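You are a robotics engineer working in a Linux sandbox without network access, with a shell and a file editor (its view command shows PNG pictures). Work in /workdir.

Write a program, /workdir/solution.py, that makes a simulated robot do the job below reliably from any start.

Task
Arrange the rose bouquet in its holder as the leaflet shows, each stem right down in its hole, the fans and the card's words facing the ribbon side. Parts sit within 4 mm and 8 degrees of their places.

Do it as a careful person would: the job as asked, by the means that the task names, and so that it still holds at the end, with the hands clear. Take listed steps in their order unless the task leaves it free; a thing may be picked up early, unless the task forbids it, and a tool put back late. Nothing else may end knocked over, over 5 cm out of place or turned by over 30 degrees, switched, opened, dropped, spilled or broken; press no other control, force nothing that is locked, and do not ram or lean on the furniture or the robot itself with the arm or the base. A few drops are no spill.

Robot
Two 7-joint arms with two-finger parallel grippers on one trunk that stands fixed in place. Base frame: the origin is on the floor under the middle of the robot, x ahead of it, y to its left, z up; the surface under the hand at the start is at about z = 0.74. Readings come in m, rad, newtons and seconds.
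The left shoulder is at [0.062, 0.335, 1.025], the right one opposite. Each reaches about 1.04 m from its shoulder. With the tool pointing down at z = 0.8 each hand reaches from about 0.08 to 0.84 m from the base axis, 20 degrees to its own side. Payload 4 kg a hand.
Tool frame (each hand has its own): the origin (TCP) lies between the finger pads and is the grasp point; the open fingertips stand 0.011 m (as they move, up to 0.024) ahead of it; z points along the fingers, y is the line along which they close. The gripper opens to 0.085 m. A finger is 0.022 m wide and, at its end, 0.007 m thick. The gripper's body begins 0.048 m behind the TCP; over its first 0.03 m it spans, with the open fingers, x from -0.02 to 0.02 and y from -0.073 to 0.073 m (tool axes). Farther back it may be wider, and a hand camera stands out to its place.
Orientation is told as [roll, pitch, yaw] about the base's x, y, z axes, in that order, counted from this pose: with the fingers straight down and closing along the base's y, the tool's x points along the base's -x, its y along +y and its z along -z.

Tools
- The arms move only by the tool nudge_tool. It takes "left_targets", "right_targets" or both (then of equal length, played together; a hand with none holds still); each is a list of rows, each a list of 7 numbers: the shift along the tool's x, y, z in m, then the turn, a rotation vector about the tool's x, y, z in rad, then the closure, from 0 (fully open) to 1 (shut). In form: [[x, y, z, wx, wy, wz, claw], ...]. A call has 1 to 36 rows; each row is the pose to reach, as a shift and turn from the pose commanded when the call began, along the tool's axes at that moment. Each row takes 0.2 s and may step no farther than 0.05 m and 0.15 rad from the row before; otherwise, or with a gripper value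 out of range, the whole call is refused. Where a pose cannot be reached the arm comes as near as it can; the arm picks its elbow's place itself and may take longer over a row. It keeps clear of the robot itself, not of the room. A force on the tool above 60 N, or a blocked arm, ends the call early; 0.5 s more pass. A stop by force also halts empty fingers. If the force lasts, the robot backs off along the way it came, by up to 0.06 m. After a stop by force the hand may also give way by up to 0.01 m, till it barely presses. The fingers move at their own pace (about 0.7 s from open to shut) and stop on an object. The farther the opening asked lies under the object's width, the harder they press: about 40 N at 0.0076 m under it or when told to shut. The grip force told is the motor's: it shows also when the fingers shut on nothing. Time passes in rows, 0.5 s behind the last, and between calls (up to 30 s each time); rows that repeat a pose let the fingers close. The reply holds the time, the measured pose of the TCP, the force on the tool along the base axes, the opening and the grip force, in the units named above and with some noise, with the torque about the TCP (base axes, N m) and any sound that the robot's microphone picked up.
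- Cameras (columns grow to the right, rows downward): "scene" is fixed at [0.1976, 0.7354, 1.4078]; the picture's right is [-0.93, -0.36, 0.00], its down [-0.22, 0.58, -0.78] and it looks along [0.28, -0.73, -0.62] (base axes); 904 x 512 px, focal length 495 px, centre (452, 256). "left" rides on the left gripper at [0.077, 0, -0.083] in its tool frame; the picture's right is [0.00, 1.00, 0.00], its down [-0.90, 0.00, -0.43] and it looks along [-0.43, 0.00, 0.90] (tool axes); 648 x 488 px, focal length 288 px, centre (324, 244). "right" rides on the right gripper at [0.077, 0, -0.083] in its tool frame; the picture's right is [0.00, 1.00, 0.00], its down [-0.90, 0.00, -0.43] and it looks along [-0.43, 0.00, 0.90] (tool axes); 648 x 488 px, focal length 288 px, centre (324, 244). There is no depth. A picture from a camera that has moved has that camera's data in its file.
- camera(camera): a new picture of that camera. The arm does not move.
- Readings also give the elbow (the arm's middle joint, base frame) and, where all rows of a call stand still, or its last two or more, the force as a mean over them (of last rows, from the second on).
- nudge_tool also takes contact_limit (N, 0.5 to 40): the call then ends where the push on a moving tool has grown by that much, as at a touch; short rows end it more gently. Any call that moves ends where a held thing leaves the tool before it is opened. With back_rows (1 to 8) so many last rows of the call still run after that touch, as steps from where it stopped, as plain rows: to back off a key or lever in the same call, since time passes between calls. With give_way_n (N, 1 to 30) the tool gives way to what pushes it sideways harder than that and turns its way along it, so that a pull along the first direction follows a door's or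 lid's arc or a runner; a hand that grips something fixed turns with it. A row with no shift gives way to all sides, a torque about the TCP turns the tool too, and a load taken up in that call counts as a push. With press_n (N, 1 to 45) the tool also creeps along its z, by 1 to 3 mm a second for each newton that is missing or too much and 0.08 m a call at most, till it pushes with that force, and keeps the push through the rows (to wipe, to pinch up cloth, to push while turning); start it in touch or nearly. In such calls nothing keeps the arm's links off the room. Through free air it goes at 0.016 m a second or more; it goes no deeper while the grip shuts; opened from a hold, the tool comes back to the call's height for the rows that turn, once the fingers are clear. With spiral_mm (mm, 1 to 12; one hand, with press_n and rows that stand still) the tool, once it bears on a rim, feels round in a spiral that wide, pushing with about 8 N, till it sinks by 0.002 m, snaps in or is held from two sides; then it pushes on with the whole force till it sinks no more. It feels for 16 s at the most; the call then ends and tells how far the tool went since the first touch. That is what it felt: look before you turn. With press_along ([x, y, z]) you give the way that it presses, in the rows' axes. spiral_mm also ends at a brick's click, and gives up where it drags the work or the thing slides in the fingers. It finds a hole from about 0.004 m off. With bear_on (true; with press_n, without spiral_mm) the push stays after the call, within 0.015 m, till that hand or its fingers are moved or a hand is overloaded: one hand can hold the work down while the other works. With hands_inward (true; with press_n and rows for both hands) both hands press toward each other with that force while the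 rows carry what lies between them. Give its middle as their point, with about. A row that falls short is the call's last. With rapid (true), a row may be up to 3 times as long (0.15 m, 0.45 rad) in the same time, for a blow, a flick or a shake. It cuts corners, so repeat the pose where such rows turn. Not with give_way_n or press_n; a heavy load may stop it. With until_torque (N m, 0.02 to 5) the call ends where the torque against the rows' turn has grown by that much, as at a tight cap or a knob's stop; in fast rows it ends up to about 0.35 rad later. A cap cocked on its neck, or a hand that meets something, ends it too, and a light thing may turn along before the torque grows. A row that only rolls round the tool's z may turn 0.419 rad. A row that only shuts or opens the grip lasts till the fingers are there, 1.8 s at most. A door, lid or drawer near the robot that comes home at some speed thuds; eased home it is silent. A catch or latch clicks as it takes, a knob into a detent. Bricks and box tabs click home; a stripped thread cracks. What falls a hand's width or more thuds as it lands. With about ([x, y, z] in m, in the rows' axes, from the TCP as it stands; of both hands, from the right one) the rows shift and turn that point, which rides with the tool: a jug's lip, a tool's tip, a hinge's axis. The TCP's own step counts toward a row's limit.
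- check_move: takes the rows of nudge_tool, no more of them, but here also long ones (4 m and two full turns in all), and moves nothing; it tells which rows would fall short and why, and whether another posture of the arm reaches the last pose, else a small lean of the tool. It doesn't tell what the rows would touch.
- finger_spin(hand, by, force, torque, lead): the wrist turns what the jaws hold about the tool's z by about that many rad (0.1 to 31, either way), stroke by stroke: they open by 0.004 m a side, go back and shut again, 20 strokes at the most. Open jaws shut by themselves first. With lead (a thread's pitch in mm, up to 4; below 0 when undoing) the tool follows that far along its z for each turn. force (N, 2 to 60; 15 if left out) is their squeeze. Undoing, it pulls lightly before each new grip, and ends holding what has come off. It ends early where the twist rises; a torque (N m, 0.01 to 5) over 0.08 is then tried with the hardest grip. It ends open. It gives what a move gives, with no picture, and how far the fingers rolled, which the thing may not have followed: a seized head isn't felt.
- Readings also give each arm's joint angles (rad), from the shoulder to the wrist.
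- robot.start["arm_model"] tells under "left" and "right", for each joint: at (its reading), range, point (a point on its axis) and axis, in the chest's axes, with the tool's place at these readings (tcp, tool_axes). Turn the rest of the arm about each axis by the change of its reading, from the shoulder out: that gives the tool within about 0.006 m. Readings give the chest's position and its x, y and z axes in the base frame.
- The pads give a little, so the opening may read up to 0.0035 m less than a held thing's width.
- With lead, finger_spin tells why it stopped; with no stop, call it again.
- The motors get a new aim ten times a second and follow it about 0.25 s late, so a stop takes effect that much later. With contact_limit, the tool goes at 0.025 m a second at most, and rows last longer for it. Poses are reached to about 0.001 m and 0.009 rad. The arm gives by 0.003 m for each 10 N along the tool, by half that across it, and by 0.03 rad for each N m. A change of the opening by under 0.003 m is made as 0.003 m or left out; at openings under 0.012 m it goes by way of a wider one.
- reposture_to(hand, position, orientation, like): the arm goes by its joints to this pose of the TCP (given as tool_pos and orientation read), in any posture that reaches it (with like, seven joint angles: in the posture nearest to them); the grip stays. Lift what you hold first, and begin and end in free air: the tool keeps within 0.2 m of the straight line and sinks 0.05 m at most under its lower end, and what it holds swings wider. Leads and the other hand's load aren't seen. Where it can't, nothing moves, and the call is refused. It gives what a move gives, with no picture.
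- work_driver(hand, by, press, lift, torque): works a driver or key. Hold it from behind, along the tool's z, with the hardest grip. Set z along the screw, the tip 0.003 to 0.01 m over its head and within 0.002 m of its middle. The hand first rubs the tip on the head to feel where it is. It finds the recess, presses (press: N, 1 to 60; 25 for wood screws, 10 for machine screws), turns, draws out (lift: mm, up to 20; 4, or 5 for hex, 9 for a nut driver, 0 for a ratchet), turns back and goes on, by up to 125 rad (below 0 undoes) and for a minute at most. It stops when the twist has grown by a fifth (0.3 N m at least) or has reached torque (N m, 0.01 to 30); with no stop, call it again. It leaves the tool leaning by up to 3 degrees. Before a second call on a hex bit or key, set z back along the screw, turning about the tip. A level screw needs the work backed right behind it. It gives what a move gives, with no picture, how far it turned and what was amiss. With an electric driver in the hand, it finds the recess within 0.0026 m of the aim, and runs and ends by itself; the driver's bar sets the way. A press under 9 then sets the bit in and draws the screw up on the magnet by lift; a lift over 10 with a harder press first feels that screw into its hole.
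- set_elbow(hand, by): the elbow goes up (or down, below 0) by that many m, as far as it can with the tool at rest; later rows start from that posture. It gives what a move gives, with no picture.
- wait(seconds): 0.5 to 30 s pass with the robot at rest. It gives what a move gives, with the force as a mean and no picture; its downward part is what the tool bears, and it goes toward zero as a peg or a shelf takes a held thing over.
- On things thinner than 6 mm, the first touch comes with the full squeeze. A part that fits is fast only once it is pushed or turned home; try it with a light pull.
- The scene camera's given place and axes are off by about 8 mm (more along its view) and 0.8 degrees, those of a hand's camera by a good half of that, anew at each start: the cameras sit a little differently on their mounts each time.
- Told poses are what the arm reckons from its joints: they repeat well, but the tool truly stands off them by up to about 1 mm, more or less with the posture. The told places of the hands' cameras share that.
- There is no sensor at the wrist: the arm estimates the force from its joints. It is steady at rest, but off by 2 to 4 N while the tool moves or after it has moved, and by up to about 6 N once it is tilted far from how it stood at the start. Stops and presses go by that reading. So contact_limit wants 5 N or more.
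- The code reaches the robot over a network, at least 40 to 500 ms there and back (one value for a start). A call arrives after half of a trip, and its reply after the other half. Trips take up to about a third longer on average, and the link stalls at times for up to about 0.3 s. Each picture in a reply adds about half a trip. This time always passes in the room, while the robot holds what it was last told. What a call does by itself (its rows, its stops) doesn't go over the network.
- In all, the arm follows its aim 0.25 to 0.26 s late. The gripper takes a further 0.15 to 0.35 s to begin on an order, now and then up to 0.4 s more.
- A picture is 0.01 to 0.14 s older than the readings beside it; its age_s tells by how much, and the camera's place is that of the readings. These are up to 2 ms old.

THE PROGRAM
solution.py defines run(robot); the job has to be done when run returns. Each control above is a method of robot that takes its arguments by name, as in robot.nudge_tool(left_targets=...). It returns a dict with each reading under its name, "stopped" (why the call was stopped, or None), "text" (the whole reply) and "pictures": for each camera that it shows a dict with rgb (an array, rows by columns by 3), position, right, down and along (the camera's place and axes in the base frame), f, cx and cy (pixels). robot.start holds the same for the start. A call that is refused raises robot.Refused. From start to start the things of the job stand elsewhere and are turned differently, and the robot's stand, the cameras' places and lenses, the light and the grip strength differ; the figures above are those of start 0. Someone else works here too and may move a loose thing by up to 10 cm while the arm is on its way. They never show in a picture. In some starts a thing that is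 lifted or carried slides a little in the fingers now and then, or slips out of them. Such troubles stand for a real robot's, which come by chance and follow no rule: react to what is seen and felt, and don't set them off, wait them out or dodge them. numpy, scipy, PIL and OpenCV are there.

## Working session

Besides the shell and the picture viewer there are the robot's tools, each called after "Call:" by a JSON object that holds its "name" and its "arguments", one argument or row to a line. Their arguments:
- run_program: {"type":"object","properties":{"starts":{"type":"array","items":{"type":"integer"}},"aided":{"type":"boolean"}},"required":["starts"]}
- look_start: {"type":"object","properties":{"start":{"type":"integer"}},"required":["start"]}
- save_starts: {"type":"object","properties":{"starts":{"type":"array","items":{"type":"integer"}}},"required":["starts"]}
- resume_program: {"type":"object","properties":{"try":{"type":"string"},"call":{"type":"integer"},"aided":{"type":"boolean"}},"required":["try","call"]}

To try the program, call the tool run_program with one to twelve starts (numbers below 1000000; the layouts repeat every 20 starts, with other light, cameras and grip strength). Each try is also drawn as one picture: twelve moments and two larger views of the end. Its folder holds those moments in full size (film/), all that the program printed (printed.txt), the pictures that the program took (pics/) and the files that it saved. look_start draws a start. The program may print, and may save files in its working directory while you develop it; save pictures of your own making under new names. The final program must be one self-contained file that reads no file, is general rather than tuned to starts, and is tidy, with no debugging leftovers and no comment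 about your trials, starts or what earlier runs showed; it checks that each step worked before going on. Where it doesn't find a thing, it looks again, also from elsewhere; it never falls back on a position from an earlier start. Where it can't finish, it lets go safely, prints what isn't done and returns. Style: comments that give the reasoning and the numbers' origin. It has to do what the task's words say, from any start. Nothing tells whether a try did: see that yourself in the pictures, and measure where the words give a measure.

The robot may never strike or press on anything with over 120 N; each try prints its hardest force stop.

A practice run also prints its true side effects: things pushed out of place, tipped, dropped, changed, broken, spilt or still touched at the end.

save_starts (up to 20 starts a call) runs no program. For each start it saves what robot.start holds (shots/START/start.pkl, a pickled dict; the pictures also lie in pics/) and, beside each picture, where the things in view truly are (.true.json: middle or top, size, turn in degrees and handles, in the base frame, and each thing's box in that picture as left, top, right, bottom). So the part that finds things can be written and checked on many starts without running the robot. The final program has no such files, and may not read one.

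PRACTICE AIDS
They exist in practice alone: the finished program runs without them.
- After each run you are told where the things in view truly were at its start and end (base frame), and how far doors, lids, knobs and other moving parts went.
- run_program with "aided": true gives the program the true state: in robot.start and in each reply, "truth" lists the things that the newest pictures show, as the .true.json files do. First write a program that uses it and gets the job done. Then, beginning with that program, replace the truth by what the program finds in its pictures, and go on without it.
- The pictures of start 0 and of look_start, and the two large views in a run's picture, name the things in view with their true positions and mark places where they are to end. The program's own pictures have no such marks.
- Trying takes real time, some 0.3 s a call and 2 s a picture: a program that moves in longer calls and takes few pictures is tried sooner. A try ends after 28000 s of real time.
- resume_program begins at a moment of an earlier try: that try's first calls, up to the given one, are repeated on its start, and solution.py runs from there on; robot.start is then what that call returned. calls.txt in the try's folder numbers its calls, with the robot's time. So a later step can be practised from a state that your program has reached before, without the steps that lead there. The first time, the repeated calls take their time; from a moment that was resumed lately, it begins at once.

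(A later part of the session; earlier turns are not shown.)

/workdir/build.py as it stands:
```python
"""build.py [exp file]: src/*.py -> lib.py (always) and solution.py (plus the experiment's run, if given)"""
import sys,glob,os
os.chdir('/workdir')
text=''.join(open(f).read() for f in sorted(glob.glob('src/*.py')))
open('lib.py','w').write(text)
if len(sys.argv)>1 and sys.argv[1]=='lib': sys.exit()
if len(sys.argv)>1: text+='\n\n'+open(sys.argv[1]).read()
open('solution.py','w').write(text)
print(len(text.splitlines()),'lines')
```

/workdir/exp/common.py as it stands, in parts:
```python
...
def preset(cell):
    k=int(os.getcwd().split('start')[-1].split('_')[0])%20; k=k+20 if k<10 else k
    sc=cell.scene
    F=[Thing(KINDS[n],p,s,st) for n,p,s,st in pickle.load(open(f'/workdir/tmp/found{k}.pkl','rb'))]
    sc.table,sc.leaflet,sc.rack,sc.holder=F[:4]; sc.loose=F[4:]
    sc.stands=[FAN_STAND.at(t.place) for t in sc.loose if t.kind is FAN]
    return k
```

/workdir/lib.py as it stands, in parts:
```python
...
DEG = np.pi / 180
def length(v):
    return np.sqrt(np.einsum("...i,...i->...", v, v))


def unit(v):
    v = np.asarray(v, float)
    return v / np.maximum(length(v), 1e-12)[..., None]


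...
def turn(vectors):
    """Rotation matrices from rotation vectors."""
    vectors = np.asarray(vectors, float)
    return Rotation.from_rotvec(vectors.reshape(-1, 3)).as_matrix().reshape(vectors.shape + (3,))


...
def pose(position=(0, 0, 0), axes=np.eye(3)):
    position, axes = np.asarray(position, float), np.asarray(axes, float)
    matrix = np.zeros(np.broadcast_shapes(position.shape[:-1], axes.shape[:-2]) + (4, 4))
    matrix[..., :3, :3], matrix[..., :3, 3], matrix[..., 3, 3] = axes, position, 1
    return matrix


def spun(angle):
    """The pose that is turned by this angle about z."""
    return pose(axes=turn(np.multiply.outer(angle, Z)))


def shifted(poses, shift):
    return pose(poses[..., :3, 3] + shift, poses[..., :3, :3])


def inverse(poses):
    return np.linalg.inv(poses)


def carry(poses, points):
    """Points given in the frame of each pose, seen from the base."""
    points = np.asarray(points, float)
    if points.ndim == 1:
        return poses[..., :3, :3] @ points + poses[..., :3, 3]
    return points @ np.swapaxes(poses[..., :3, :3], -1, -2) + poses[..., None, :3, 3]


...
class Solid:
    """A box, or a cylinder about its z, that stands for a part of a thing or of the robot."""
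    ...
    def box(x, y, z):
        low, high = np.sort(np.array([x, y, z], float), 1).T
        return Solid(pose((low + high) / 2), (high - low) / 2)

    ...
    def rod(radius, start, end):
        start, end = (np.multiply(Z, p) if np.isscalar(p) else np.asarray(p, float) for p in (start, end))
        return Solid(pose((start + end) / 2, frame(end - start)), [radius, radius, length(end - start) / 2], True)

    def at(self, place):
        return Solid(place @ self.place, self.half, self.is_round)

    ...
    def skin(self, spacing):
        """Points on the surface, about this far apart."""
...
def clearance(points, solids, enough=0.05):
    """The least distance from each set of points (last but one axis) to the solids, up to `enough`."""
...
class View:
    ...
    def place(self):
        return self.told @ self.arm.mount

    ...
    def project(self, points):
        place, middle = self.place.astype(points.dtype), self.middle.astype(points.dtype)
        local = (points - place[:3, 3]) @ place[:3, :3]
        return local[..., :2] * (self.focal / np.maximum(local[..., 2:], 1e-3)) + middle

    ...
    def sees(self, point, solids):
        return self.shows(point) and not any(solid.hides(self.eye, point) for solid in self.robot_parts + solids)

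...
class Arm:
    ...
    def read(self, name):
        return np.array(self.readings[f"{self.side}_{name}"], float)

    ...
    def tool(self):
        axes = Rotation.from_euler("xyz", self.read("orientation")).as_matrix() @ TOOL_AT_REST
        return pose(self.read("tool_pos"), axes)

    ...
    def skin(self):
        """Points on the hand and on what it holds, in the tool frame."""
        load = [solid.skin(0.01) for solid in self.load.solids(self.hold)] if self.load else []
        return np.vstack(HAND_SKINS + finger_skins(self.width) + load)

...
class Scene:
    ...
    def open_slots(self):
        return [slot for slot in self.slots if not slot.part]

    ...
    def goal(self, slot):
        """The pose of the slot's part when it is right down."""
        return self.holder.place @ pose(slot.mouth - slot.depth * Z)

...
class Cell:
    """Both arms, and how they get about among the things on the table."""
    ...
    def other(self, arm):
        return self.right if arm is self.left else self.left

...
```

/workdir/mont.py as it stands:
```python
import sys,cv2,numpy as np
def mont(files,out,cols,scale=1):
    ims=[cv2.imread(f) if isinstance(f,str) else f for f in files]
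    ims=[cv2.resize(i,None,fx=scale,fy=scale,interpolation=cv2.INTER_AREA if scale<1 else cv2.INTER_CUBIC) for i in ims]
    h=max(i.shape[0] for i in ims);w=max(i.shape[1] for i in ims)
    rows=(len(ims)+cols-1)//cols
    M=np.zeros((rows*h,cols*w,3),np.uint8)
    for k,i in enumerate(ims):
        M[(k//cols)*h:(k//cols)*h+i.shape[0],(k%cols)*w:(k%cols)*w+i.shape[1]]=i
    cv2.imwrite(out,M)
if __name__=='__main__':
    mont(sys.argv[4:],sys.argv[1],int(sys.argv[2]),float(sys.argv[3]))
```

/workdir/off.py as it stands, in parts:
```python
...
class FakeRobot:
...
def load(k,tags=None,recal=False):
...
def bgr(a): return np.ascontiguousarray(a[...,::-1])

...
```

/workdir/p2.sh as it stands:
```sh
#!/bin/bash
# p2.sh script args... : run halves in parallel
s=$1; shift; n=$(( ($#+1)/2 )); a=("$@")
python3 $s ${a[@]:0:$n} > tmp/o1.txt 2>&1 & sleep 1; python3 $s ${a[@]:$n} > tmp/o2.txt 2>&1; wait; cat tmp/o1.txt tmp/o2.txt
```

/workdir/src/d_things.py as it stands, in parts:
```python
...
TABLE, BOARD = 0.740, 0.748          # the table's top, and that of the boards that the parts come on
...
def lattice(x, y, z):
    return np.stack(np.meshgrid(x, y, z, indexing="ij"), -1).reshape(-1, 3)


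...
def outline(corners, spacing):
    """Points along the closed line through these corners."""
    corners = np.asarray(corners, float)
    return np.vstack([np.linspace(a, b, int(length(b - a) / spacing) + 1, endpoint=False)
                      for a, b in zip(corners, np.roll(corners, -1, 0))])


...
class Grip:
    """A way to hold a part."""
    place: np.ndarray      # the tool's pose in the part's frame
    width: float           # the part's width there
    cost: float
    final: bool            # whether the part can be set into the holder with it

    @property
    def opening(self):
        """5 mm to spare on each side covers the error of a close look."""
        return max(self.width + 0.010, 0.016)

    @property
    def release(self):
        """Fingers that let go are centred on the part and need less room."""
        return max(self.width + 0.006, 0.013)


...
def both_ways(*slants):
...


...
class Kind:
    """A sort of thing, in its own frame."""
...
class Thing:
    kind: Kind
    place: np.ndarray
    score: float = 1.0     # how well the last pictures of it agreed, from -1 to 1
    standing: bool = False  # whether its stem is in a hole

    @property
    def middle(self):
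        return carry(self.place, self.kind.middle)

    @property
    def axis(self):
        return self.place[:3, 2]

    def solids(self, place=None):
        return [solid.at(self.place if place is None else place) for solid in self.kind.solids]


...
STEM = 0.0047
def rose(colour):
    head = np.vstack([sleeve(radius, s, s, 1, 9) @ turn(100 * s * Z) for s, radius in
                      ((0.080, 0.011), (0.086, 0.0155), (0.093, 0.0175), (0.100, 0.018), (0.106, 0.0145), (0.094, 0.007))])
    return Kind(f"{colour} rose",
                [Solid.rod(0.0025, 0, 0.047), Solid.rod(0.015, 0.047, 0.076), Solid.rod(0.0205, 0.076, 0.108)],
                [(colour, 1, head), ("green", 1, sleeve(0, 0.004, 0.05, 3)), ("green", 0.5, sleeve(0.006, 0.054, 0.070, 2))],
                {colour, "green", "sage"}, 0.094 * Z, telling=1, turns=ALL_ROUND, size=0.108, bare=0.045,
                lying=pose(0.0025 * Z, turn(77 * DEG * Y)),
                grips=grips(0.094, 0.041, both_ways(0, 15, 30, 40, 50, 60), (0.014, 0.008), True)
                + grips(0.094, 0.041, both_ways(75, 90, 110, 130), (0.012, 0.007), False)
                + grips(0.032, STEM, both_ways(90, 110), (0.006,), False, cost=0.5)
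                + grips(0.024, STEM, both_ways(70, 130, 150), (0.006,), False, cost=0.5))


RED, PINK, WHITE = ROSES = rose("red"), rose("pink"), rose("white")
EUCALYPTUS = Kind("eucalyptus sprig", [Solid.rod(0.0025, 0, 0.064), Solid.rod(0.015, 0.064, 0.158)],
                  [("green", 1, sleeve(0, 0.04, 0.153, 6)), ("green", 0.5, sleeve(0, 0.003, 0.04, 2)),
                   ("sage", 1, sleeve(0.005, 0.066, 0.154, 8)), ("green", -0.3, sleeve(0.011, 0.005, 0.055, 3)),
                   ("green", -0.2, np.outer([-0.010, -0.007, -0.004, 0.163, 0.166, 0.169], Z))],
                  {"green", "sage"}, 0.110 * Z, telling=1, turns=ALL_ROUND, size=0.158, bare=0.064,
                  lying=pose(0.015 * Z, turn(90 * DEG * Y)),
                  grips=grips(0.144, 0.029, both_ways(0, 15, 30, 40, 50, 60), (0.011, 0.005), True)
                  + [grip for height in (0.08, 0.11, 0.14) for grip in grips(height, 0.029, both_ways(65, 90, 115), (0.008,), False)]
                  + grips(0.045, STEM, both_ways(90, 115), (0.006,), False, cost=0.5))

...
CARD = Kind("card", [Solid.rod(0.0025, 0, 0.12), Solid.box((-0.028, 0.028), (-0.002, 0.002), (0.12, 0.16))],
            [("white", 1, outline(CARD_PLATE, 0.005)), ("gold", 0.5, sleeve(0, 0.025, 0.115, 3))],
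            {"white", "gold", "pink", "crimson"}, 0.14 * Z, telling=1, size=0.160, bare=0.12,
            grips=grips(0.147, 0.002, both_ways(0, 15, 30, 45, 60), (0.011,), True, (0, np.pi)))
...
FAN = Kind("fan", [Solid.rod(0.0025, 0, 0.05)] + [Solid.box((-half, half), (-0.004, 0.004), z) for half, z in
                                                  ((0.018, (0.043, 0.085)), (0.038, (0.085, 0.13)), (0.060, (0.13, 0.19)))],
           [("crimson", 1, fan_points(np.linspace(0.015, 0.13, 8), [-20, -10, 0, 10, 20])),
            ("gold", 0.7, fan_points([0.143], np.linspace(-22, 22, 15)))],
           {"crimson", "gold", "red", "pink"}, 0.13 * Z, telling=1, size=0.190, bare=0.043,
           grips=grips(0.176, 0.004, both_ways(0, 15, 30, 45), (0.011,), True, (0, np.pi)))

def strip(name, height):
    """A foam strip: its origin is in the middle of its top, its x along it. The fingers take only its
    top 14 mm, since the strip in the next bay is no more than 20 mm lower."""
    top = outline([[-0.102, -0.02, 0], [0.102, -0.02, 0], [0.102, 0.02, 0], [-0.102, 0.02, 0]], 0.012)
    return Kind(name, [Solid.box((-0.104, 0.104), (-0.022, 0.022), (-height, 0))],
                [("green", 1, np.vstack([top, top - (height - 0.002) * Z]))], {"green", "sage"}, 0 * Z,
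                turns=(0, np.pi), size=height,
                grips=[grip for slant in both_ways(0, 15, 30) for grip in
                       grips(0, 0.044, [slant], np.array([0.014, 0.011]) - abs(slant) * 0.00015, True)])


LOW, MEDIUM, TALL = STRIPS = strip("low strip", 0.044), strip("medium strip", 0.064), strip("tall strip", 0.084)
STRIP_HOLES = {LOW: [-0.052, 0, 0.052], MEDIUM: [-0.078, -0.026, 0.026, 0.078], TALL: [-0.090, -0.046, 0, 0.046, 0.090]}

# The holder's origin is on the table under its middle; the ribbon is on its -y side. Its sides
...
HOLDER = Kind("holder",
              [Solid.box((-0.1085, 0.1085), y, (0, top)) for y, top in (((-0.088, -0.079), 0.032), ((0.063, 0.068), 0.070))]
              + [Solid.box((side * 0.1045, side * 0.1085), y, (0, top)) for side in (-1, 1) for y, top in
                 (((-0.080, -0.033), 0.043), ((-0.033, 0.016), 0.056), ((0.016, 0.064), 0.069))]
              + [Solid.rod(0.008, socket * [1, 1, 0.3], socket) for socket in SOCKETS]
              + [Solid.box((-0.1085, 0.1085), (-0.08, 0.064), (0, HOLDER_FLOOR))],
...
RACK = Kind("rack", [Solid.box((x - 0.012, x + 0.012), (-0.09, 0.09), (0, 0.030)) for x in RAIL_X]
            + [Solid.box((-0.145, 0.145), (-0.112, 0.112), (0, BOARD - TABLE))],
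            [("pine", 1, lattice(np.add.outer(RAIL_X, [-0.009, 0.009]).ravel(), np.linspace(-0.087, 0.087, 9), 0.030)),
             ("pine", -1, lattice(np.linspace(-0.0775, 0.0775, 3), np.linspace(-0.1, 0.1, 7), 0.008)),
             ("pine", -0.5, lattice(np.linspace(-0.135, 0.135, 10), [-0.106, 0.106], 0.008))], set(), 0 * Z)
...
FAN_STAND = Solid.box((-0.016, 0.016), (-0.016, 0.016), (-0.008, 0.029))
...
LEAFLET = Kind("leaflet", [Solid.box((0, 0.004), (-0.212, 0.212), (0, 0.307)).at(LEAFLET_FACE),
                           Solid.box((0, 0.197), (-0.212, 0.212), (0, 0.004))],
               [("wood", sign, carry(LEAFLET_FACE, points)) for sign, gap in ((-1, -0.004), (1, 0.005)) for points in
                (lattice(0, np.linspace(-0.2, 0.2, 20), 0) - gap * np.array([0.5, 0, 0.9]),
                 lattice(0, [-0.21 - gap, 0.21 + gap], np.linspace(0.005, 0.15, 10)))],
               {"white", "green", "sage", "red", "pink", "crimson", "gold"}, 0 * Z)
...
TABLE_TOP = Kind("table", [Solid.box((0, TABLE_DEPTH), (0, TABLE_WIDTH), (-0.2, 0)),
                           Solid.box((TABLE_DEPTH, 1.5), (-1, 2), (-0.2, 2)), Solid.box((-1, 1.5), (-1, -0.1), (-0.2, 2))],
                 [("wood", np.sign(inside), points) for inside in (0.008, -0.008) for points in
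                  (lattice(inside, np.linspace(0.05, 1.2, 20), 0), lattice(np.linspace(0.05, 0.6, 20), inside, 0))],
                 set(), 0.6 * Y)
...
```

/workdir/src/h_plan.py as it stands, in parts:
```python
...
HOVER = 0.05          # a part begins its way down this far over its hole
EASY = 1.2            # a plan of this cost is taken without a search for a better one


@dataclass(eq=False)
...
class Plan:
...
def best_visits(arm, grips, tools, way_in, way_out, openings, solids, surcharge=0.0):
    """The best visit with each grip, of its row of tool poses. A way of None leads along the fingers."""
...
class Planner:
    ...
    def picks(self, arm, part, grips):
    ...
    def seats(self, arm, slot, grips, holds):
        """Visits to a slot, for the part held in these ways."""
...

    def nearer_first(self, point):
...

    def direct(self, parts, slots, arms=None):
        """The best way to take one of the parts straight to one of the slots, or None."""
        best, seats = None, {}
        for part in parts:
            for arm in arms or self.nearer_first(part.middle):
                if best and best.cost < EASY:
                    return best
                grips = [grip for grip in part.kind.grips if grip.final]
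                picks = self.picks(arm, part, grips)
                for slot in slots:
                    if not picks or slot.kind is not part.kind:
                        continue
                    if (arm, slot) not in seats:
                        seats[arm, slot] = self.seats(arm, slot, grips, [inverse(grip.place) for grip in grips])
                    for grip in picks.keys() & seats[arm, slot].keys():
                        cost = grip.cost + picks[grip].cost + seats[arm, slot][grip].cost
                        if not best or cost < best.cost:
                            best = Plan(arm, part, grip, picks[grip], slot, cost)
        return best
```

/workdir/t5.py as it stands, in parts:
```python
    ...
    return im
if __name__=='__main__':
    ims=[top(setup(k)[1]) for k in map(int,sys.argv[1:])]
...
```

Call:
{"name": "run_program", "arguments": {
  "starts": [15,24]
}}

```text
start 15: the program ran to its end; ended at 144 s after 87 calls; force stops 0; side effects: none; picture: runs/013_start15/film.png
truly, at the start (base frame, m): bouquet holder middle [0.534, 0.081, 0.775], turned -98.0 degrees; low foam strip middle [0.413, 0.363, 0.77], turned -91.0 degrees; medium foam strip middle [0.487, 0.362, 0.78], turned -91.0 degrees; tall foam strip middle [0.561, 0.361, 0.79], turned -91.0 degrees; short rose middle [0.336, -0.121, 0.755], turned 61.0 degrees; short rose middle [0.4, -0.23, 0.802], turned -90.0 degrees; short rose middle [0.389, -0.33, 0.77], turned -79.0 degrees; short rose middle [0.533, -0.105, 0.756], turned 130.0 degrees; short rose middle [0.473, -0.23, 0.802], turned -90.0 degrees; short rose middle [0.509, -0.232, 0.786], turned -54.0 degrees; short rose middle [0.598, -0.091, 0.756], turned -166.0 degrees; short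 rose middle [0.591, -0.265, 0.764], turned 176.0 degrees; short rose middle [0.512, -0.442, 0.755], turned 13.0 degrees; eucalyptus sprig middle [0.68, -0.111, 0.755], turned 4.0 degrees; eucalyptus sprig middle [0.692, -0.283, 0.755], turned 164.0 degrees; card pick middle [0.626, -0.31, 0.828], turned -90.0 degrees
truly, at the end (base frame, m): bouquet holder middle [0.534, 0.081, 0.775], turned -98.0 degrees; low foam strip middle [0.413, 0.363, 0.77], turned -91.0 degrees; medium foam strip middle [0.487, 0.362, 0.78], turned -91.0 degrees; tall foam strip middle [0.561, 0.361, 0.79], turned -91.0 degrees; short rose middle [0.336, -0.121, 0.755], turned 61.0 degrees; short rose middle [0.4, -0.23, 0.802], turned -90.0 degrees; short rose middle [0.389, -0.33, 0.77], turned -79.0 degrees; short rose middle [0.533, -0.105, 0.756], turned 130.0 degrees; short rose middle [0.473, -0.23, 0.802], turned -90.0 degrees; short rose middle [0.509, -0.232, 0.786], turned -54.0 degrees; short rose middle [0.598, -0.091, 0.756], turned -166.0 degrees; short rose middle [0.591, -0.265, 0.764], turned 176.0 degrees; short rose middle [0.528, -0.529, 0.755], turned 12.0 degrees; eucalyptus sprig middle [0.68, -0.111, 0.755], turned 4.0 degrees; eucalyptus sprig middle [0.692, -0.283, 0.755], turned 164.0 degrees; card pick middle [0.626, -0.31, 0.828], turned -90.0 degrees
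30:5.1 35:5.5 40:5.1 45:4.3 50:5.5 55:5.5 60:4.7 65:5.1 70:4.7 75:4.7 80:5.5 85:5.5 90:5.9 95:4.3 100:5.9 105:5.5 110:4.3 115:4.3 120:5.5

start 24: the program ran to its end; ended at 79 s after 48 calls; force stops 0; side effects: none; picture: runs/013_start24/film.png
truly, at the start (base frame, m): bouquet holder middle [0.388, -0.081, 0.775], turned -163.0 degrees; low foam strip middle [0.307, 0.232, 0.77], turned -95.0 degrees; medium foam strip middle [0.381, 0.226, 0.78], turned -95.0 degrees; tall foam strip middle [0.455, 0.219, 0.79], turned -95.0 degrees; short rose middle [0.254, -0.284, 0.755], turned -20.0 degrees; short rose middle [0.3, -0.38, 0.802], turned -90.0 degrees; short rose middle [0.282, -0.508, 0.755], turned 126.0 degrees; short rose middle [0.378, -0.267, 0.768], turned 123.0 degrees; short rose middle [0.377, -0.38, 0.802], turned -90.0 degrees; short rose middle [0.377, -0.458, 0.802], turned -90.0 degrees; short rose middle [0.49, -0.325, 0.763], turned 170.0 degrees; short rose middle [0.453, -0.379, 0.802], turned -90.0 degrees; short rose middle [0.472, -0.513, 0.755], turned 81.0 degrees; eucalyptus sprig middle [0.586, -0.5, 0.755], turned -22.0 degrees; eucalyptus sprig middle [0.532, -0.378, 0.827], turned -90.0 degrees; card pick middle [0.526, -0.46, 0.828], turned -90.0 degrees
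truly, at the end (base frame, m): bouquet holder middle [0.388, -0.081, 0.775], turned -163.0 degrees; low foam strip middle [0.307, 0.232, 0.77], turned -95.0 degrees; medium foam strip middle [0.381, 0.226, 0.78], turned -95.0 degrees; tall foam strip middle [0.455, 0.219, 0.79], turned -95.0 degrees; short rose middle [0.252, -0.284, 0.755], turned -18.0 degrees; short rose middle [0.3, -0.374, 0.802], turned -93.0 degrees; short rose middle [0.283, -0.51, 0.755], turned 128.0 degrees; short rose middle [0.371, -0.259, 0.76], turned 113.0 degrees; short rose middle [0.372, -0.382, 0.802], turned -93.0 degrees; short rose middle [0.37, -0.461, 0.802], turned -93.0 degrees; short rose middle [0.493, -0.333, 0.763], turned 169.0 degrees; short rose middle [0.449, -0.388, 0.802], turned -93.0 degrees; short rose middle [0.476, -0.522, 0.755], turned 83.0 degrees; eucalyptus sprig middle [0.575, -0.528, 0.755], turned -22.0 degrees; eucalyptus sprig middle [0.533, -0.394, 0.826], turned -93.0 degrees; card pick middle [0.509, -0.473, 0.776], turned -143.0 degrees
40:4.8 45:4.8 50:4.8 55:4.3 60:4.3 65:4.3 70:4.3 75:4.8 80:4.3!
```

```bash
cd /workdir; ls runs/013_start15/pics | head -4; python3 - <<'EOF'
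import cv2,glob,numpy as np
f=sorted(glob.glob('runs/013_start15/pics/*right.png')); g=sorted(glob.glob('runs/013_start24/pics/*right.png'))
print(len(f),len(g))
ims=[cv2.imread(x)[100:440,150:500] for x in [f[i] for i in (1,2,3,5,10)]+[g[i] for i in (1,2,3,5,7)]]
cv2.imwrite('tmp/a.png',np.vstack([np.hstack(ims[:5]),np.hstack(ims[5:])]))
EOF
```

```text
000_left.json
000_left.png
000_right.json
000_right.png
21 11
```

View /workdir/tmp/a.png

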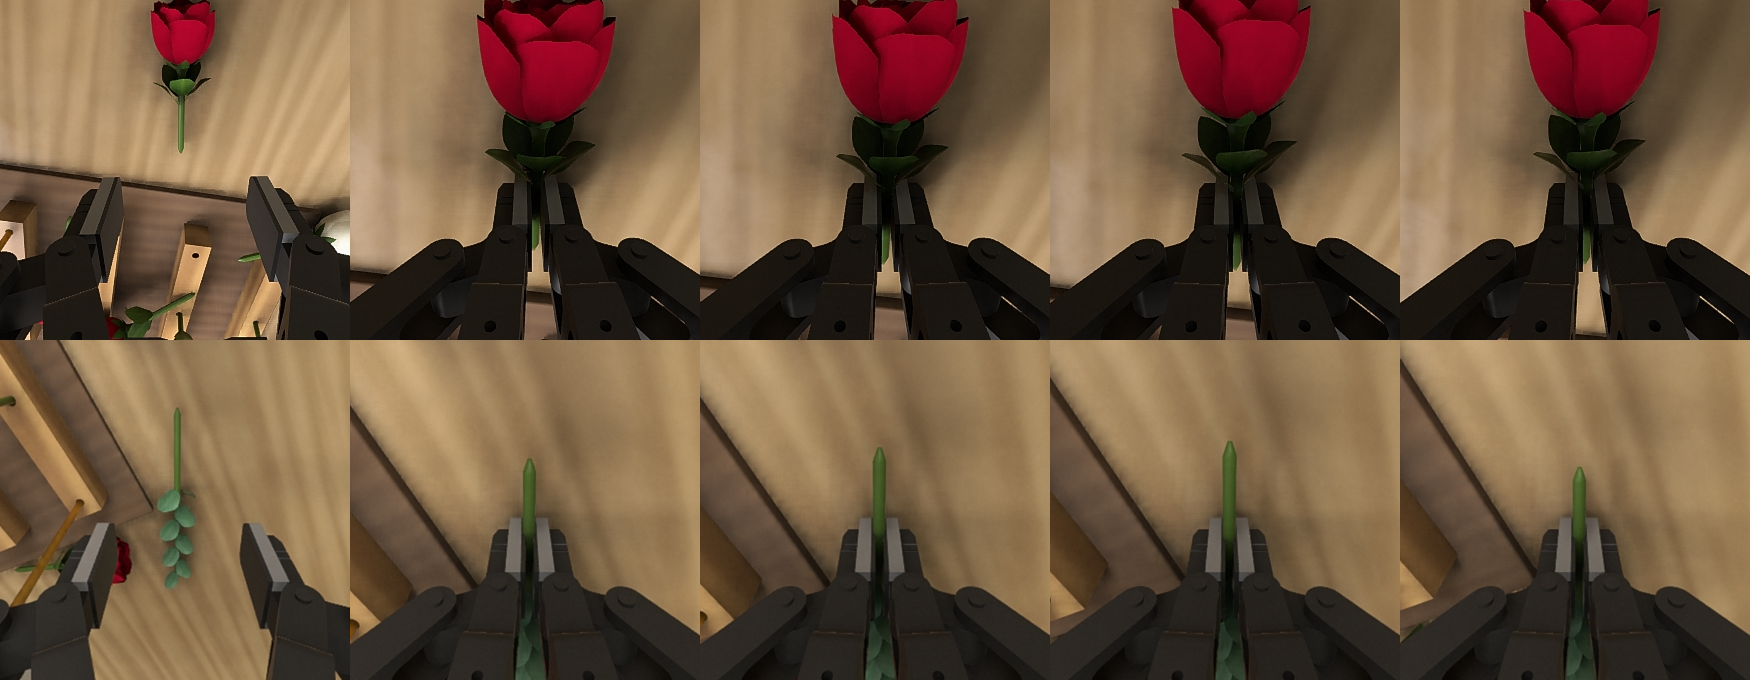

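```bash
cd /workdir
cat > t3.py <<'EOF'
from off import *
rows=[]
for k in range(20,30):
    cell,V,T=load(k)
    F=pickle.load(open(f'tmp/found{k}.pkl','rb'))
    P=[p for n,p,s,st in F if n=='card'][0]
    xs=np.linspace(-0.04,0.04,160); zs=np.linspace(0.168,0.112,112)
    gx,gz=np.meshgrid(xs,zs); pts=carry(P,np.stack([gx,0*gx,gz],-1).reshape(-1,3))
    vs=[(unit(v.eye-carry(P,0.14*Z))@P[:3,1]/length(v.eye-carry(P,0.14*Z)),v) for t in V.values() for v in t if v.sees(carry(P,0.14*Z),[])]
    vs.sort(key=lambda a:a[0]); ims=[]
    for s,v in vs[:2]+vs[-2:]:
        im=cv2.remap(bgr(v.rgb),v.project(pts).reshape(112,160,2).astype(np.float32),None,cv2.INTER_CUBIC); cv2.putText(im,'%.1f'%s,(2,12),0,0.45,(255,0,0)); ims.append(im)
    rows.append(np.hstack(ims))
cv2.imwrite('tmp/a.png',np.hstack([np.vstack(rows[:5]),np.vstack(rows[5:])]))
EOF
python3 t3.py
```

```text
(no output)
```

View /workdir/tmp/a.png

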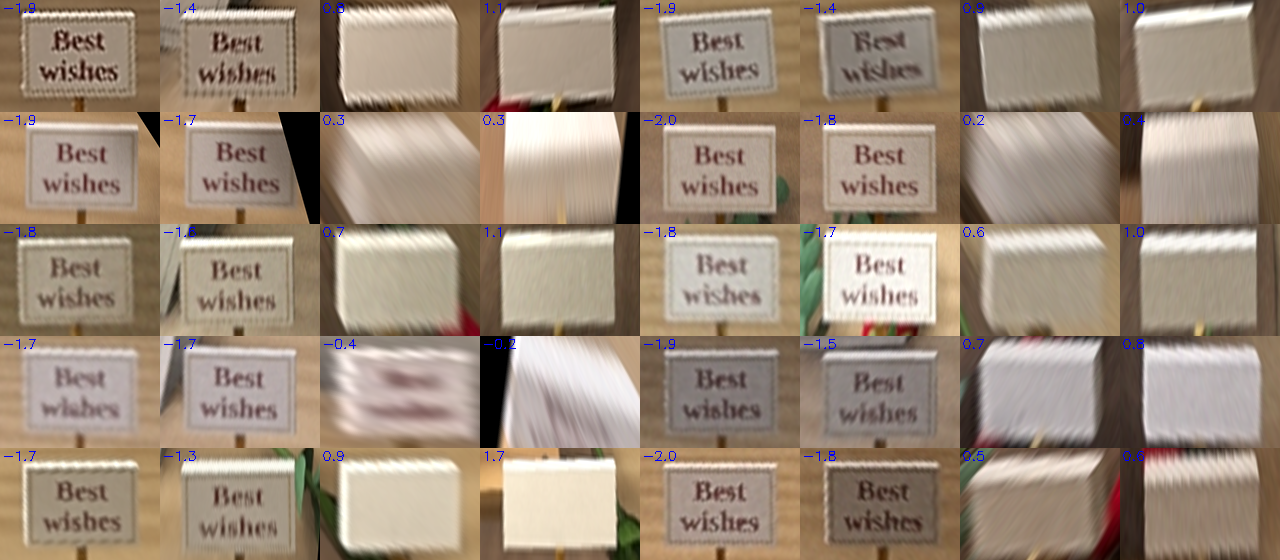

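```bash
cd /workdir; python3 - <<'EOF'
s=open('src/d_things.py').read()
s=s.replace('''    final: bool            # whether the part can be set into the holder with it
''','''    final: bool            # whether the part can be set into the holder with it
    squeeze: float = 0.0   # the opening that is asked while it is held
''')
s=s.replace("both_ways(0, 15, 30, 40, 50, 60), (0.014, 0.008), True)","both_ways(0, 15, 30, 40, 50, 60), (0.014, 0.009, 0.004), True)")
s=s.replace("both_ways(75, 90, 110, 130), (0.012, 0.007), False)","both_ways(75, 90, 110, 130), (0.012, 0.007), False)")
s=s.replace('''                + grips(0.032, STEM, both_ways(90, 110), (0.006,), False, cost=0.5)
                + grips(0.024, STEM, both_ways(70, 130, 150), (0.006,), False, cost=0.5))''','''                + grips(0.030, STEM, both_ways(90, 103), (0.006, 0.004), False, cost=0.5)
                + grips(0.022, STEM, both_ways(60, 77, 120, 135, 150), (0.005, 0.001), False, cost=0.5))''')
s=s.replace("both_ways(0, 15, 30, 40, 50, 60), (0.011, 0.005), True)","both_ways(0, 15, 30, 40, 50, 60), (0.011, 0.005, 0.001), True)")
s=s.replace("for height in (0.08, 0.11, 0.14) for grip in grips(height, 0.029, both_ways(65, 90, 115), (0.008,), False)]","for height in (0.085, 0.11, 0.14) for grip in grips(height, 0.029, both_ways(65, 90, 115), (0.008, 0.004), False)]")
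s=s.replace("+ grips(0.045, STEM, both_ways(90, 115), (0.006,), False, cost=0.5))","+ [grip for height in (0.02, 0.038) for grip in grips(height, STEM, both_ways(65, 90, 115), (0.005,), False, cost=0.5)])")
a=s.index('def strip(name'); b=s.index('LOW, MEDIUM, TALL =')
s=s[:a]+'''def strip(name, height):
    """A foam strip: its origin is in the middle of its top, its x along it. The fingers take only its
    top 14 mm, since the strip in the next bay is no more than 20 mm lower, and dent it by 3 mm a side."""
    top = outline([[-0.102, -0.02, 0], [0.102, -0.02, 0], [0.102, 0.02, 0], [-0.102, 0.02, 0]], 0.012)
    central = [grip for slant in both_ways(0, 15, 30) for grip in
               grips(0, 0.044, [slant], np.array([0.014, 0.011]) - abs(slant) * 0.00015, True)]
    return Kind(name, [Solid.box((-0.104, 0.104), (-0.022, 0.022), (-height, 0))],
                [("green", 1, np.vstack([top, top - (height - 0.002) * Z]))], {"green", "sage"}, 0 * Z,
                turns=(0, np.pi), size=height,
                grips=[replace(grip, place=shifted(grip.place, along * X), cost=grip.cost + 20 * abs(along), squeeze=0.038)
                       for grip in central for along in both_ways(0, 0.02, 0.04, 0.06)])


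'''+s[b:]
s=s.replace('''    standing: bool = False  # whether its stem is in a hole
''','''    standing: bool = False  # whether its stem is in a hole
    laid: int = 0          # how often the robot has laid it down
''')
open('src/d_things.py','w').write(s)

s=open('src/h_plan.py').read()
s=s.replace('''EASY = 1.2            # a plan of this cost is taken without a search for a better one
''','''EASY = 1.2            # a plan of this cost is taken without a search for a better one
DETOUR = 2.5          # the cost of laying a flower down and gripping it anew
''')
s=s.replace('''                        cost = grip.cost + picks[grip].cost + seats[arm, slot][grip].cost
''','''                        # A row is best filled from its middle, so that one side is always free.
                        cost = grip.cost + picks[grip].cost + seats[arm, slot][grip].cost + 5 * abs(slot.mouth[0])
''')
s+='''
    def bed(self, arm, kind, grip, hold, near):
        """A visit that lays a flower on the open table with its head toward the shoulder, where it is
        easy to grip for the holder; or None. If the hand is in the way, only the tip is set down."""
        spots = carry(self.scene.table.place, lattice(np.arange(0.11, 0.6, 0.03), np.arange(0.16, 1.4, 0.03), 0))
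        things = self.scene.solids(self.scene.table) + [Solid.rod(0.2, *carry(self.scene.holder.place, np.outer([0, 0.1], Z)))]
        rooms = clearance(spots[:, None] + 0.06 * Z, things, 0.15)
        costs = length(spots - near) + 2 * np.abs(length((spots - arm.shoulder)[:, :2]) - 0.52) - 8 * rooms
        for spot in spots[np.argsort(costs)[:12:3]]:
            azimuth = np.arctan2(*(arm.shoulder - spot)[1::-1])
            asides, raised = lattice([0, -0.5, 0.5, -1, 1], [0, 0.4, 0.8], 0).T[:2]
            beds = pose(spot) @ spun(azimuth + asides) @ shifted(kind.lying, -0.5 * kind.size * X) @ pose(axes=turn(np.outer(-raised, Y)))
            tools = (beds[:, None] @ spun(np.array(kind.turns)) @ inverse(hold)).reshape(1, -1, 4, 4)
            surcharge = np.repeat(0.5 * np.abs(asides) + 4 * raised, len(kind.turns))
            visits = best_visits(arm, [grip], shifted(tools, 0.002 * Z), HOVER * Z, None, [grip.release], self.scene.solids(), surcharge)
            if visits:
                return visits[grip]
        return None

    def detour(self, parts):
        """The best way to take up one of these flowers and lay it down in the open, or None."""
        plans = [Plan(arm, part, grip, pick, None, grip.cost + pick.cost + DETOUR * (1 + part.laid) + 2 * rank)
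                 for part in parts if part.kind.lying is not None
                 for rank, arm in enumerate(self.nearer_first(part.middle - 0.1 * Y))
                 for grip, pick in self.picks(arm, part, [grip for grip in part.kind.grips if grip.place[2, 2] > -0.8]).items()]
        for plan in sorted(plans, key=lambda plan: plan.cost)[:6]:
            if self.bed(plan.arm, plan.part.kind, plan.grip, inverse(plan.grip.place), plan.part.middle):
                return plan
        return None

    def choose(self, parts, slots):
        """The next move toward filling one of the slots with one of the parts, or None."""
        plan = self.direct(sorted(parts, key=lambda part: not part.standing), slots)
        if not plan or plan.cost > DETOUR:
            plan = min(filter(None, [plan, self.detour(parts)]), key=lambda plan: plan.cost, default=None)
        if plan or not parts:
            return plan

        def gap(other):
            return clearance(np.vstack([solid.skin(0.02) for part in parts for solid in part.solids()])[None], other.solids(), 1)[0]

        # None of them can be gripped, so what is nearest to them is taken away.
        in_the_way = sorted((other for other in self.scene.loose if other not in parts and gap(other) < 0.08), key=gap)
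        return next(filter(None, (self.detour([other]) for other in in_the_way)), None)
'''
open('src/h_plan.py','w').write(s)
EOF
cat > t4.py <<'EOF'
from off import *
KINDS={k.name:k for k in (RED,PINK,WHITE,EUCALYPTUS,CARD,FAN,LOW,MEDIUM,TALL,HOLDER,RACK,LEAFLET,TABLE_TOP)}
def setup(k):
    cell=Cell(FakeRobot(k)); sc=cell.scene
    F=[Thing(KINDS[n],p,s,st) for n,p,s,st in pickle.load(open(f'tmp/found{k}.pkl','rb'))]
    sc.table,sc.leaflet,sc.rack,sc.holder=F[:4]; sc.loose=F[4:]
    sc.stands=[FAN_STAND.at(t.place) for t in sc.loose if t.kind is FAN]
    return cell,sc
def slant(g): return round(np.arctan2(-g.place[0,2],-g.place[2,2])/DEG)
if __name__=='__main__':
  for k in map(int,sys.argv[1:]):
    cell,sc=setup(k); pl=Planner(cell); out=[]; t0=time.process_time(); ids={p:i for i,p in enumerate(sc.loose)}
    for it in range(40):
        if not sc.open_slots(): break
        step=sc.open_slots()[0].step; slots=[s for s in sc.open_slots() if s.step==step]
        parts=[p for p in sc.loose if any(s.kind is p.kind for s in slots)]
        plan=pl.choose(parts,slots)
        if plan:
            slot,part=plan.slot,plan.part
            if plan.cost>1.2 or not slot: out.append(f"{'' if slot else '~' if part in parts else '~~'}{part.kind.name[:2]}{ids[part]}{'' if part.standing or part.kind in STRIPS else '_'}{'s' if plan.grip.width==STEM else ''}{plan.arm.side[0].upper()}{slant(plan.grip)}:{plan.cost:.1f}")
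            if not slot:
                v=pl.bed(plan.arm,part.kind,plan.grip,inverse(plan.grip.place),part.middle); P=v.tool@inverse(plan.grip.place)
                part.place=pose([*P[:2,3],TABLE])@spun(np.arctan2(P[1,2],P[0,2]))@part.kind.lying; part.laid+=1; part.standing=False
                continue
        else:
            slot=slots[0]; part=next((p for p in parts if p.kind is slot.kind),None)
            if part is None: out.append('MISS')
            else:
                gs=[g for g in part.kind.grips if g.final]
                out.append(f"**{part.kind.name[:2]}{ids[part]}"+str([(len(pl.picks(a,part,gs)),len(pl.picks(a,part,part.kind.grips)),len(pl.seats(a,slot,gs,[inverse(g.place) for g in gs]))) for a in (cell.left,cell.right)]).replace(' ',''))
        if part: sc.loose.remove(part)
        slot.part=Thing(slot.kind,sc.goal(slot),1,True)
    print(k,' '.join(out),round(time.process_time()-t0),flush=True)
EOF
./p2.sh t4.py $(seq 10 29)
```

```text
10 re14_R60:2.6 re15_R-60:2.7 ~re16_sR-77:3.1 re16_R-50:3.6 eu6_R-50:2.5 38
11 ~~eu6_R-90:2.8 ~re14_sR103:3.3 re14_R-30:2.0 ~re16_sR-77:4.3 re16_R60:2.3 ~re15_R-75:3.0 re15_R60:2.4 ~eu7_R-90:2.6 eu6_R-50:2.9 ~eu7_R-90:5.0 eu7_R-60:4.0 48
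12 ~pi14_R90:2.7 pi14_R-30:1.6 ~re15_R-75:2.9 re15_R60:2.9 ~re13_sR-120:4.8 ~eu5_R115:2.5 ~eu6_R-90:2.6 eu6_R-40:2.5 eu5_R-50:3.0 MISS 39
13 ~pi15_R-90:2.9 ~pi15_R-75:5.0 pi15_R-15:2.0 wh16_R-30:1.7 ~wh14_sR-90:3.0 ~wh14_R-75:5.0 wh14_R-15:1.9 ~eu6_R-90:2.9 eu6_R-60:3.8 37
14 ~pi16_R90:3.8 pi16_R-30:1.5 ~wh13_sR77:4.5 wh13_R-30:1.8 ~re14_R-90:2.5 ~re15_sR-90:3.1 re15_R-40:2.2 re14_R-50:3.6 ~eu6_R-90:2.6 ~eu7_R90:3.0 eu7_R-40:2.1 ~eu6_R-90:5.0 eu6_R60:4.5 46
15 ~pi16_R-110:2.8 re15_R50:1.6 re14_R40:1.8 ~wh10_R-110:2.6 wh10_R-50:3.7 ~wh13_sR77:4.1 wh13_R-30:2.0 ~re12_sR77:4.4 re12_R-15:1.2 ~~eu6_sR-90:3.0 ~~eu6_R-90:5.0 ~~eu6_R-90:7.5 ~~eu6_R-90:10.0 ~~eu6_R-90:12.5 ~~eu6_R-90:15.0 ~~eu6_R-90:17.5 ~~eu6_R-90:20.0 ~~eu6_R-90:22.5 ~~eu6_R-90:25.0 ~~eu6_R-90:27.5 ~~eu6_R-90:30.0 ~~eu6_R-90:32.5 ~~eu6_R-90:35.0 ~~eu6_R-90:37.5 ~~eu6_R-90:40.0 ~~eu6_R-90:42.5 ~~eu6_R-90:45.0 ~~eu6_R-90:47.5 ~~eu6_R-90:50.0 ~~eu6_R-90:52.5 ~~eu6_R-90:55.0 ~~eu6_R-90:57.5 ~~eu6_R-90:60.0 ~~eu6_R-90:62.5 58
16 ~~eu6_R-90:5.2 ~~eu6_R-90:5.0 ~~eu6_R-90:7.5 ~~eu6_R-90:10.0 ~~eu6_R-90:12.5 ~~eu6_R-90:15.0 ~~eu6_R-90:17.5 ~~eu6_R-90:20.0 ~~eu6_R-90:22.5 ~~eu6_R-90:25.0 ~~eu6_R-90:27.5 ~~eu6_R-90:30.0 ~~eu6_R-90:32.5 ~~eu6_R-90:35.0 ~~eu6_R-90:37.5 ~~eu6_R-90:40.0 ~~eu6_R-90:42.5 ~~eu6_R-90:45.0 ~~eu6_R-90:47.5 ~~eu6_R-90:50.0 ~~eu6_R-90:52.5 ~~eu6_R-90:55.0 ~~eu6_R-90:57.5 ~~eu6_R-90:60.0 ~~eu6_R-90:62.5 ~~eu6_R-90:65.0 ~~eu6_R-90:67.5 ~~eu6_R-90:70.0 ~~eu6_R-90:72.5 ~~eu6_R-90:75.0 ~~eu6_R-90:77.5 ~~eu6_R-90:80.0 ~~eu6_R-90:82.5 ~~eu6_R-90:85.0 ~~eu6_R-90:87.5 ~~eu6_R-90:90.0 ~~eu6_R-90:92.5 ~~eu6_R-90:95.0 37
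17 pi13_R60:2.1 ~re12_R-90:2.7 ~re11_sR77:3.0 re11_R-30:1.3 ~re14_sR-90:3.5 ~re12_R-75:5.0 ~re14_R-75:5.0 ~re12_R-75:7.5 re12_R-15:1.3 re14_R60:2.8 MISS ~eu6_R90:2.9 eu6_R-50:3.1 MISS 41
18 lo0L-15:1.3 ~pi14_R-75:3.0 pi14_R-50:3.6 ~wh13_sR60:3.6 wh13_R-15:1.5 MISS ~eu6_R-90:2.8 ~eu7_R-90:2.8 eu6_R60:4.4 ~eu7_R-90:5.0 eu7_R60:4.4 41
19 pi14_L-40:2.6 ~~eu6R-65:2.6 ~~eu6_R-90:5.0 ~~eu6_R-90:7.5 ~~eu6_R-90:10.0 ~~eu6_R-90:12.5 ~~eu6_R-90:15.0 ~~eu6_R-90:17.5 ~~eu6_R-90:20.0 ~~eu6_R-90:22.5 ~~eu6_R-90:25.0 ~~eu6_R-90:27.5 ~~eu6_R-90:30.0 ~~eu6_R-90:32.5 ~~eu6_R-90:35.0 ~~eu6_R-90:37.5 ~~eu6_R-90:40.0 ~~eu6_R-90:42.5 ~~eu6_R-90:45.0 ~~eu6_R-90:47.5 ~~eu6_R-90:50.0 ~~eu6_R-90:52.5 ~~eu6_R-90:55.0 ~~eu6_R-90:57.5 ~~eu6_R-90:60.0 ~~eu6_R-90:62.5 ~~eu6_R-90:65.0 ~~eu6_R-90:67.5 ~~eu6_R-90:70.0 ~~eu6_R-90:72.5 ~~eu6_R-90:75.0 ~~eu6_R-90:77.5 ~~eu6_R-90:80.0 70
20 ~re15_R-90:2.6 re15_R60:3.3 MISS ~re14_R-90:3.4 re14_R60:2.9 ~re13_sR-120:3.7 ~eu6_sR90:3.1 eu6_R-60:5.0 39
21 pi11_R40:1.7 wh13_R-50:2.6 wh14_R50:2.3 ~wh16_sR103:3.0 wh16_R15:1.8 re15_R-15:1.3 ~~eu6_sR-90:3.2 ~re12_sR90:3.0 re12_R-60:3.1 ~eu7_R90:2.5 eu7_R60:2.8 eu6_R-60:3.9 fa3L-45:1.6 39
22 pi12_R60:1.8 ~~eu5_R115:3.0 ~~eu5_R-90:5.0 ~~eu5_R-90:7.5 ~~eu5_R-90:10.0 ~~eu5_R-90:12.5 ~~eu5_R-90:15.0 ~~eu5_R-90:17.5 ~~eu5_R-90:20.0 ~~eu5_R-90:22.5 ~~eu5_R-90:25.0 ~~eu5_R-90:27.5 ~~eu5_R-90:30.0 ~~eu5_R-90:32.5 ~~eu5_R-90:35.0 ~~eu5_R-90:37.5 ~~eu5_R-90:40.0 ~~eu5_R-90:42.5 ~~eu5_R-90:45.0 ~~eu5_R-90:47.5 ~~eu5_R-90:50.0 ~~eu5_R-90:52.5 ~~eu5_R-90:55.0 ~~eu5_R-90:57.5 ~~eu5_R-90:60.0 ~~eu5_R-90:62.5 ~~eu5_R-90:65.0 ~~eu5_R-90:67.5 ~~eu5_R-90:70.0 ~~eu5_R-90:72.5 ~~eu5_R-90:75.0 ~~eu5_R-90:77.5 64
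23 ~pi12_R-90:2.5 pi12_R-30:1.7 wh15_R-15:1.5 ~wh14_sR77:3.6 wh14_R30:1.8 ~re16_sR-90:3.1 re16_R60:2.9 ~re13_R90:4.4 re13_R-30:1.6 ~eu6_R90:2.9 eu6_R-30:2.5 ~eu7_R90:2.9 eu7_R-60:4.4 fa4L15:1.3 37
24 ~pi13_R-110:4.8 pi13_R-50:3.6 wh16_R40:1.8 ~wh12_R90:2.5 wh12_R-30:1.8 re14_R60:3.4 ~re15_sR77:3.5 eu6_R-60:2.8 35
25 pi16_L50:2.3 ~re14_sR-120:3.5 ~eu6_R90:3.2 eu6_R-50:3.1 30
26 ~pi16_R-110:3.2 ~pi16_R-110:5.0 ~pi16_R-75:7.5 pi16_R50:5.7 wh15_R40:1.9 ~wh12_sR77:3.4 wh12_R15:1.8 re13_R-40:1.3 ~re14_sR-77:3.1 re14_R60:2.8 ~eu7_R-90:3.1 ~eu6_R90:3.4 eu6_R60:2.8 eu7_R-60:3.9 fa4R30:1.4 43
27 ta2L15:1.2 ~pi16_R90:5.3 pi16_R-60:2.1 ~~eu6_R115:2.5 ~~eu6_R-90:5.0 ~~eu6_R-90:7.5 ~~eu6_R-90:10.0 ~~eu6_R-90:12.5 ~~eu6_R-90:15.0 ~~eu6_R-90:17.5 ~~eu6_R-90:20.0 ~~eu6_R-90:22.5 ~~eu6_R-90:25.0 ~~eu6_R-90:27.5 ~~eu6_R-90:30.0 ~~eu6_R-90:32.5 ~~eu6_R-90:35.0 ~~eu6_R-90:37.5 ~~eu6_R-90:40.0 ~~eu6_R-90:42.5 ~~eu6_R-90:45.0 ~~eu6_R-90:47.5 ~~eu6_R-90:50.0 ~~eu6_R-90:52.5 ~~eu6_R-90:55.0 ~~eu6_R-90:57.5 ~~eu6_R-90:60.0 ~~eu6_R-90:62.5 ~~eu6_R-90:65.0 ~~eu6_R-90:67.5 ~~eu6_R-90:70.0 ~~eu6_R-90:72.5 ~~eu6_R-90:75.0 ~~eu6_R-90:77.5 ~~eu6_R-90:80.0 ~~eu6_R-90:82.5 ~~eu6_R-90:85.0 56
28 ~pi16_R-110:2.9 ~pi16_R-75:5.0 pi16_R-15:1.3 ~wh14_R-75:3.2 ~wh14_R-75:5.0 wh14_R-15:1.9 ~~eu6R-40:3.4 ~~eu6_R-90:5.0 ~re15_sR120:3.6 eu6_R-30:2.4 41
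29 ~pi13_sR90:3.1 pi13_R-30:1.6 ~~eu6_R90:2.7 ~~eu6_R-90:5.0 ~~eu6_R-90:7.5 ~~eu6_R-90:10.0 ~~eu6_R-90:12.5 ~~eu6_R-90:15.0 ~~eu6_R-90:17.5 ~~eu6_R-90:20.0 ~~eu6_R-90:22.5 ~~eu6_R-90:25.2 ~~eu6_R-90:27.5 ~~eu6_R-115:30.2 ~~eu6_R-90:32.5 ~~eu6_R-90:35.0 ~~eu6_R-90:37.5 ~~eu6_R-90:40.0 ~~eu6_R-90:42.5 ~~eu6_R-90:45.0 ~~eu6_R-90:47.5 ~~eu6_R-90:50.0 ~~eu6_R-90:52.7 ~~eu6_R-90:55.0 ~~eu6_R-115:57.7 ~~eu6_R-90:60.0 ~~eu6_R-90:62.5 ~~eu6_R-90:65.0 ~~eu6_R-90:67.5 ~~eu6_R-90:70.0 ~~eu6_R-90:72.5 ~~eu6_R-90:75.0 ~~eu6_R-90:77.5 ~~eu6_R-90:80.2 ~~eu6_R-90:82.5 ~~eu6_R-115:85.2 58
```

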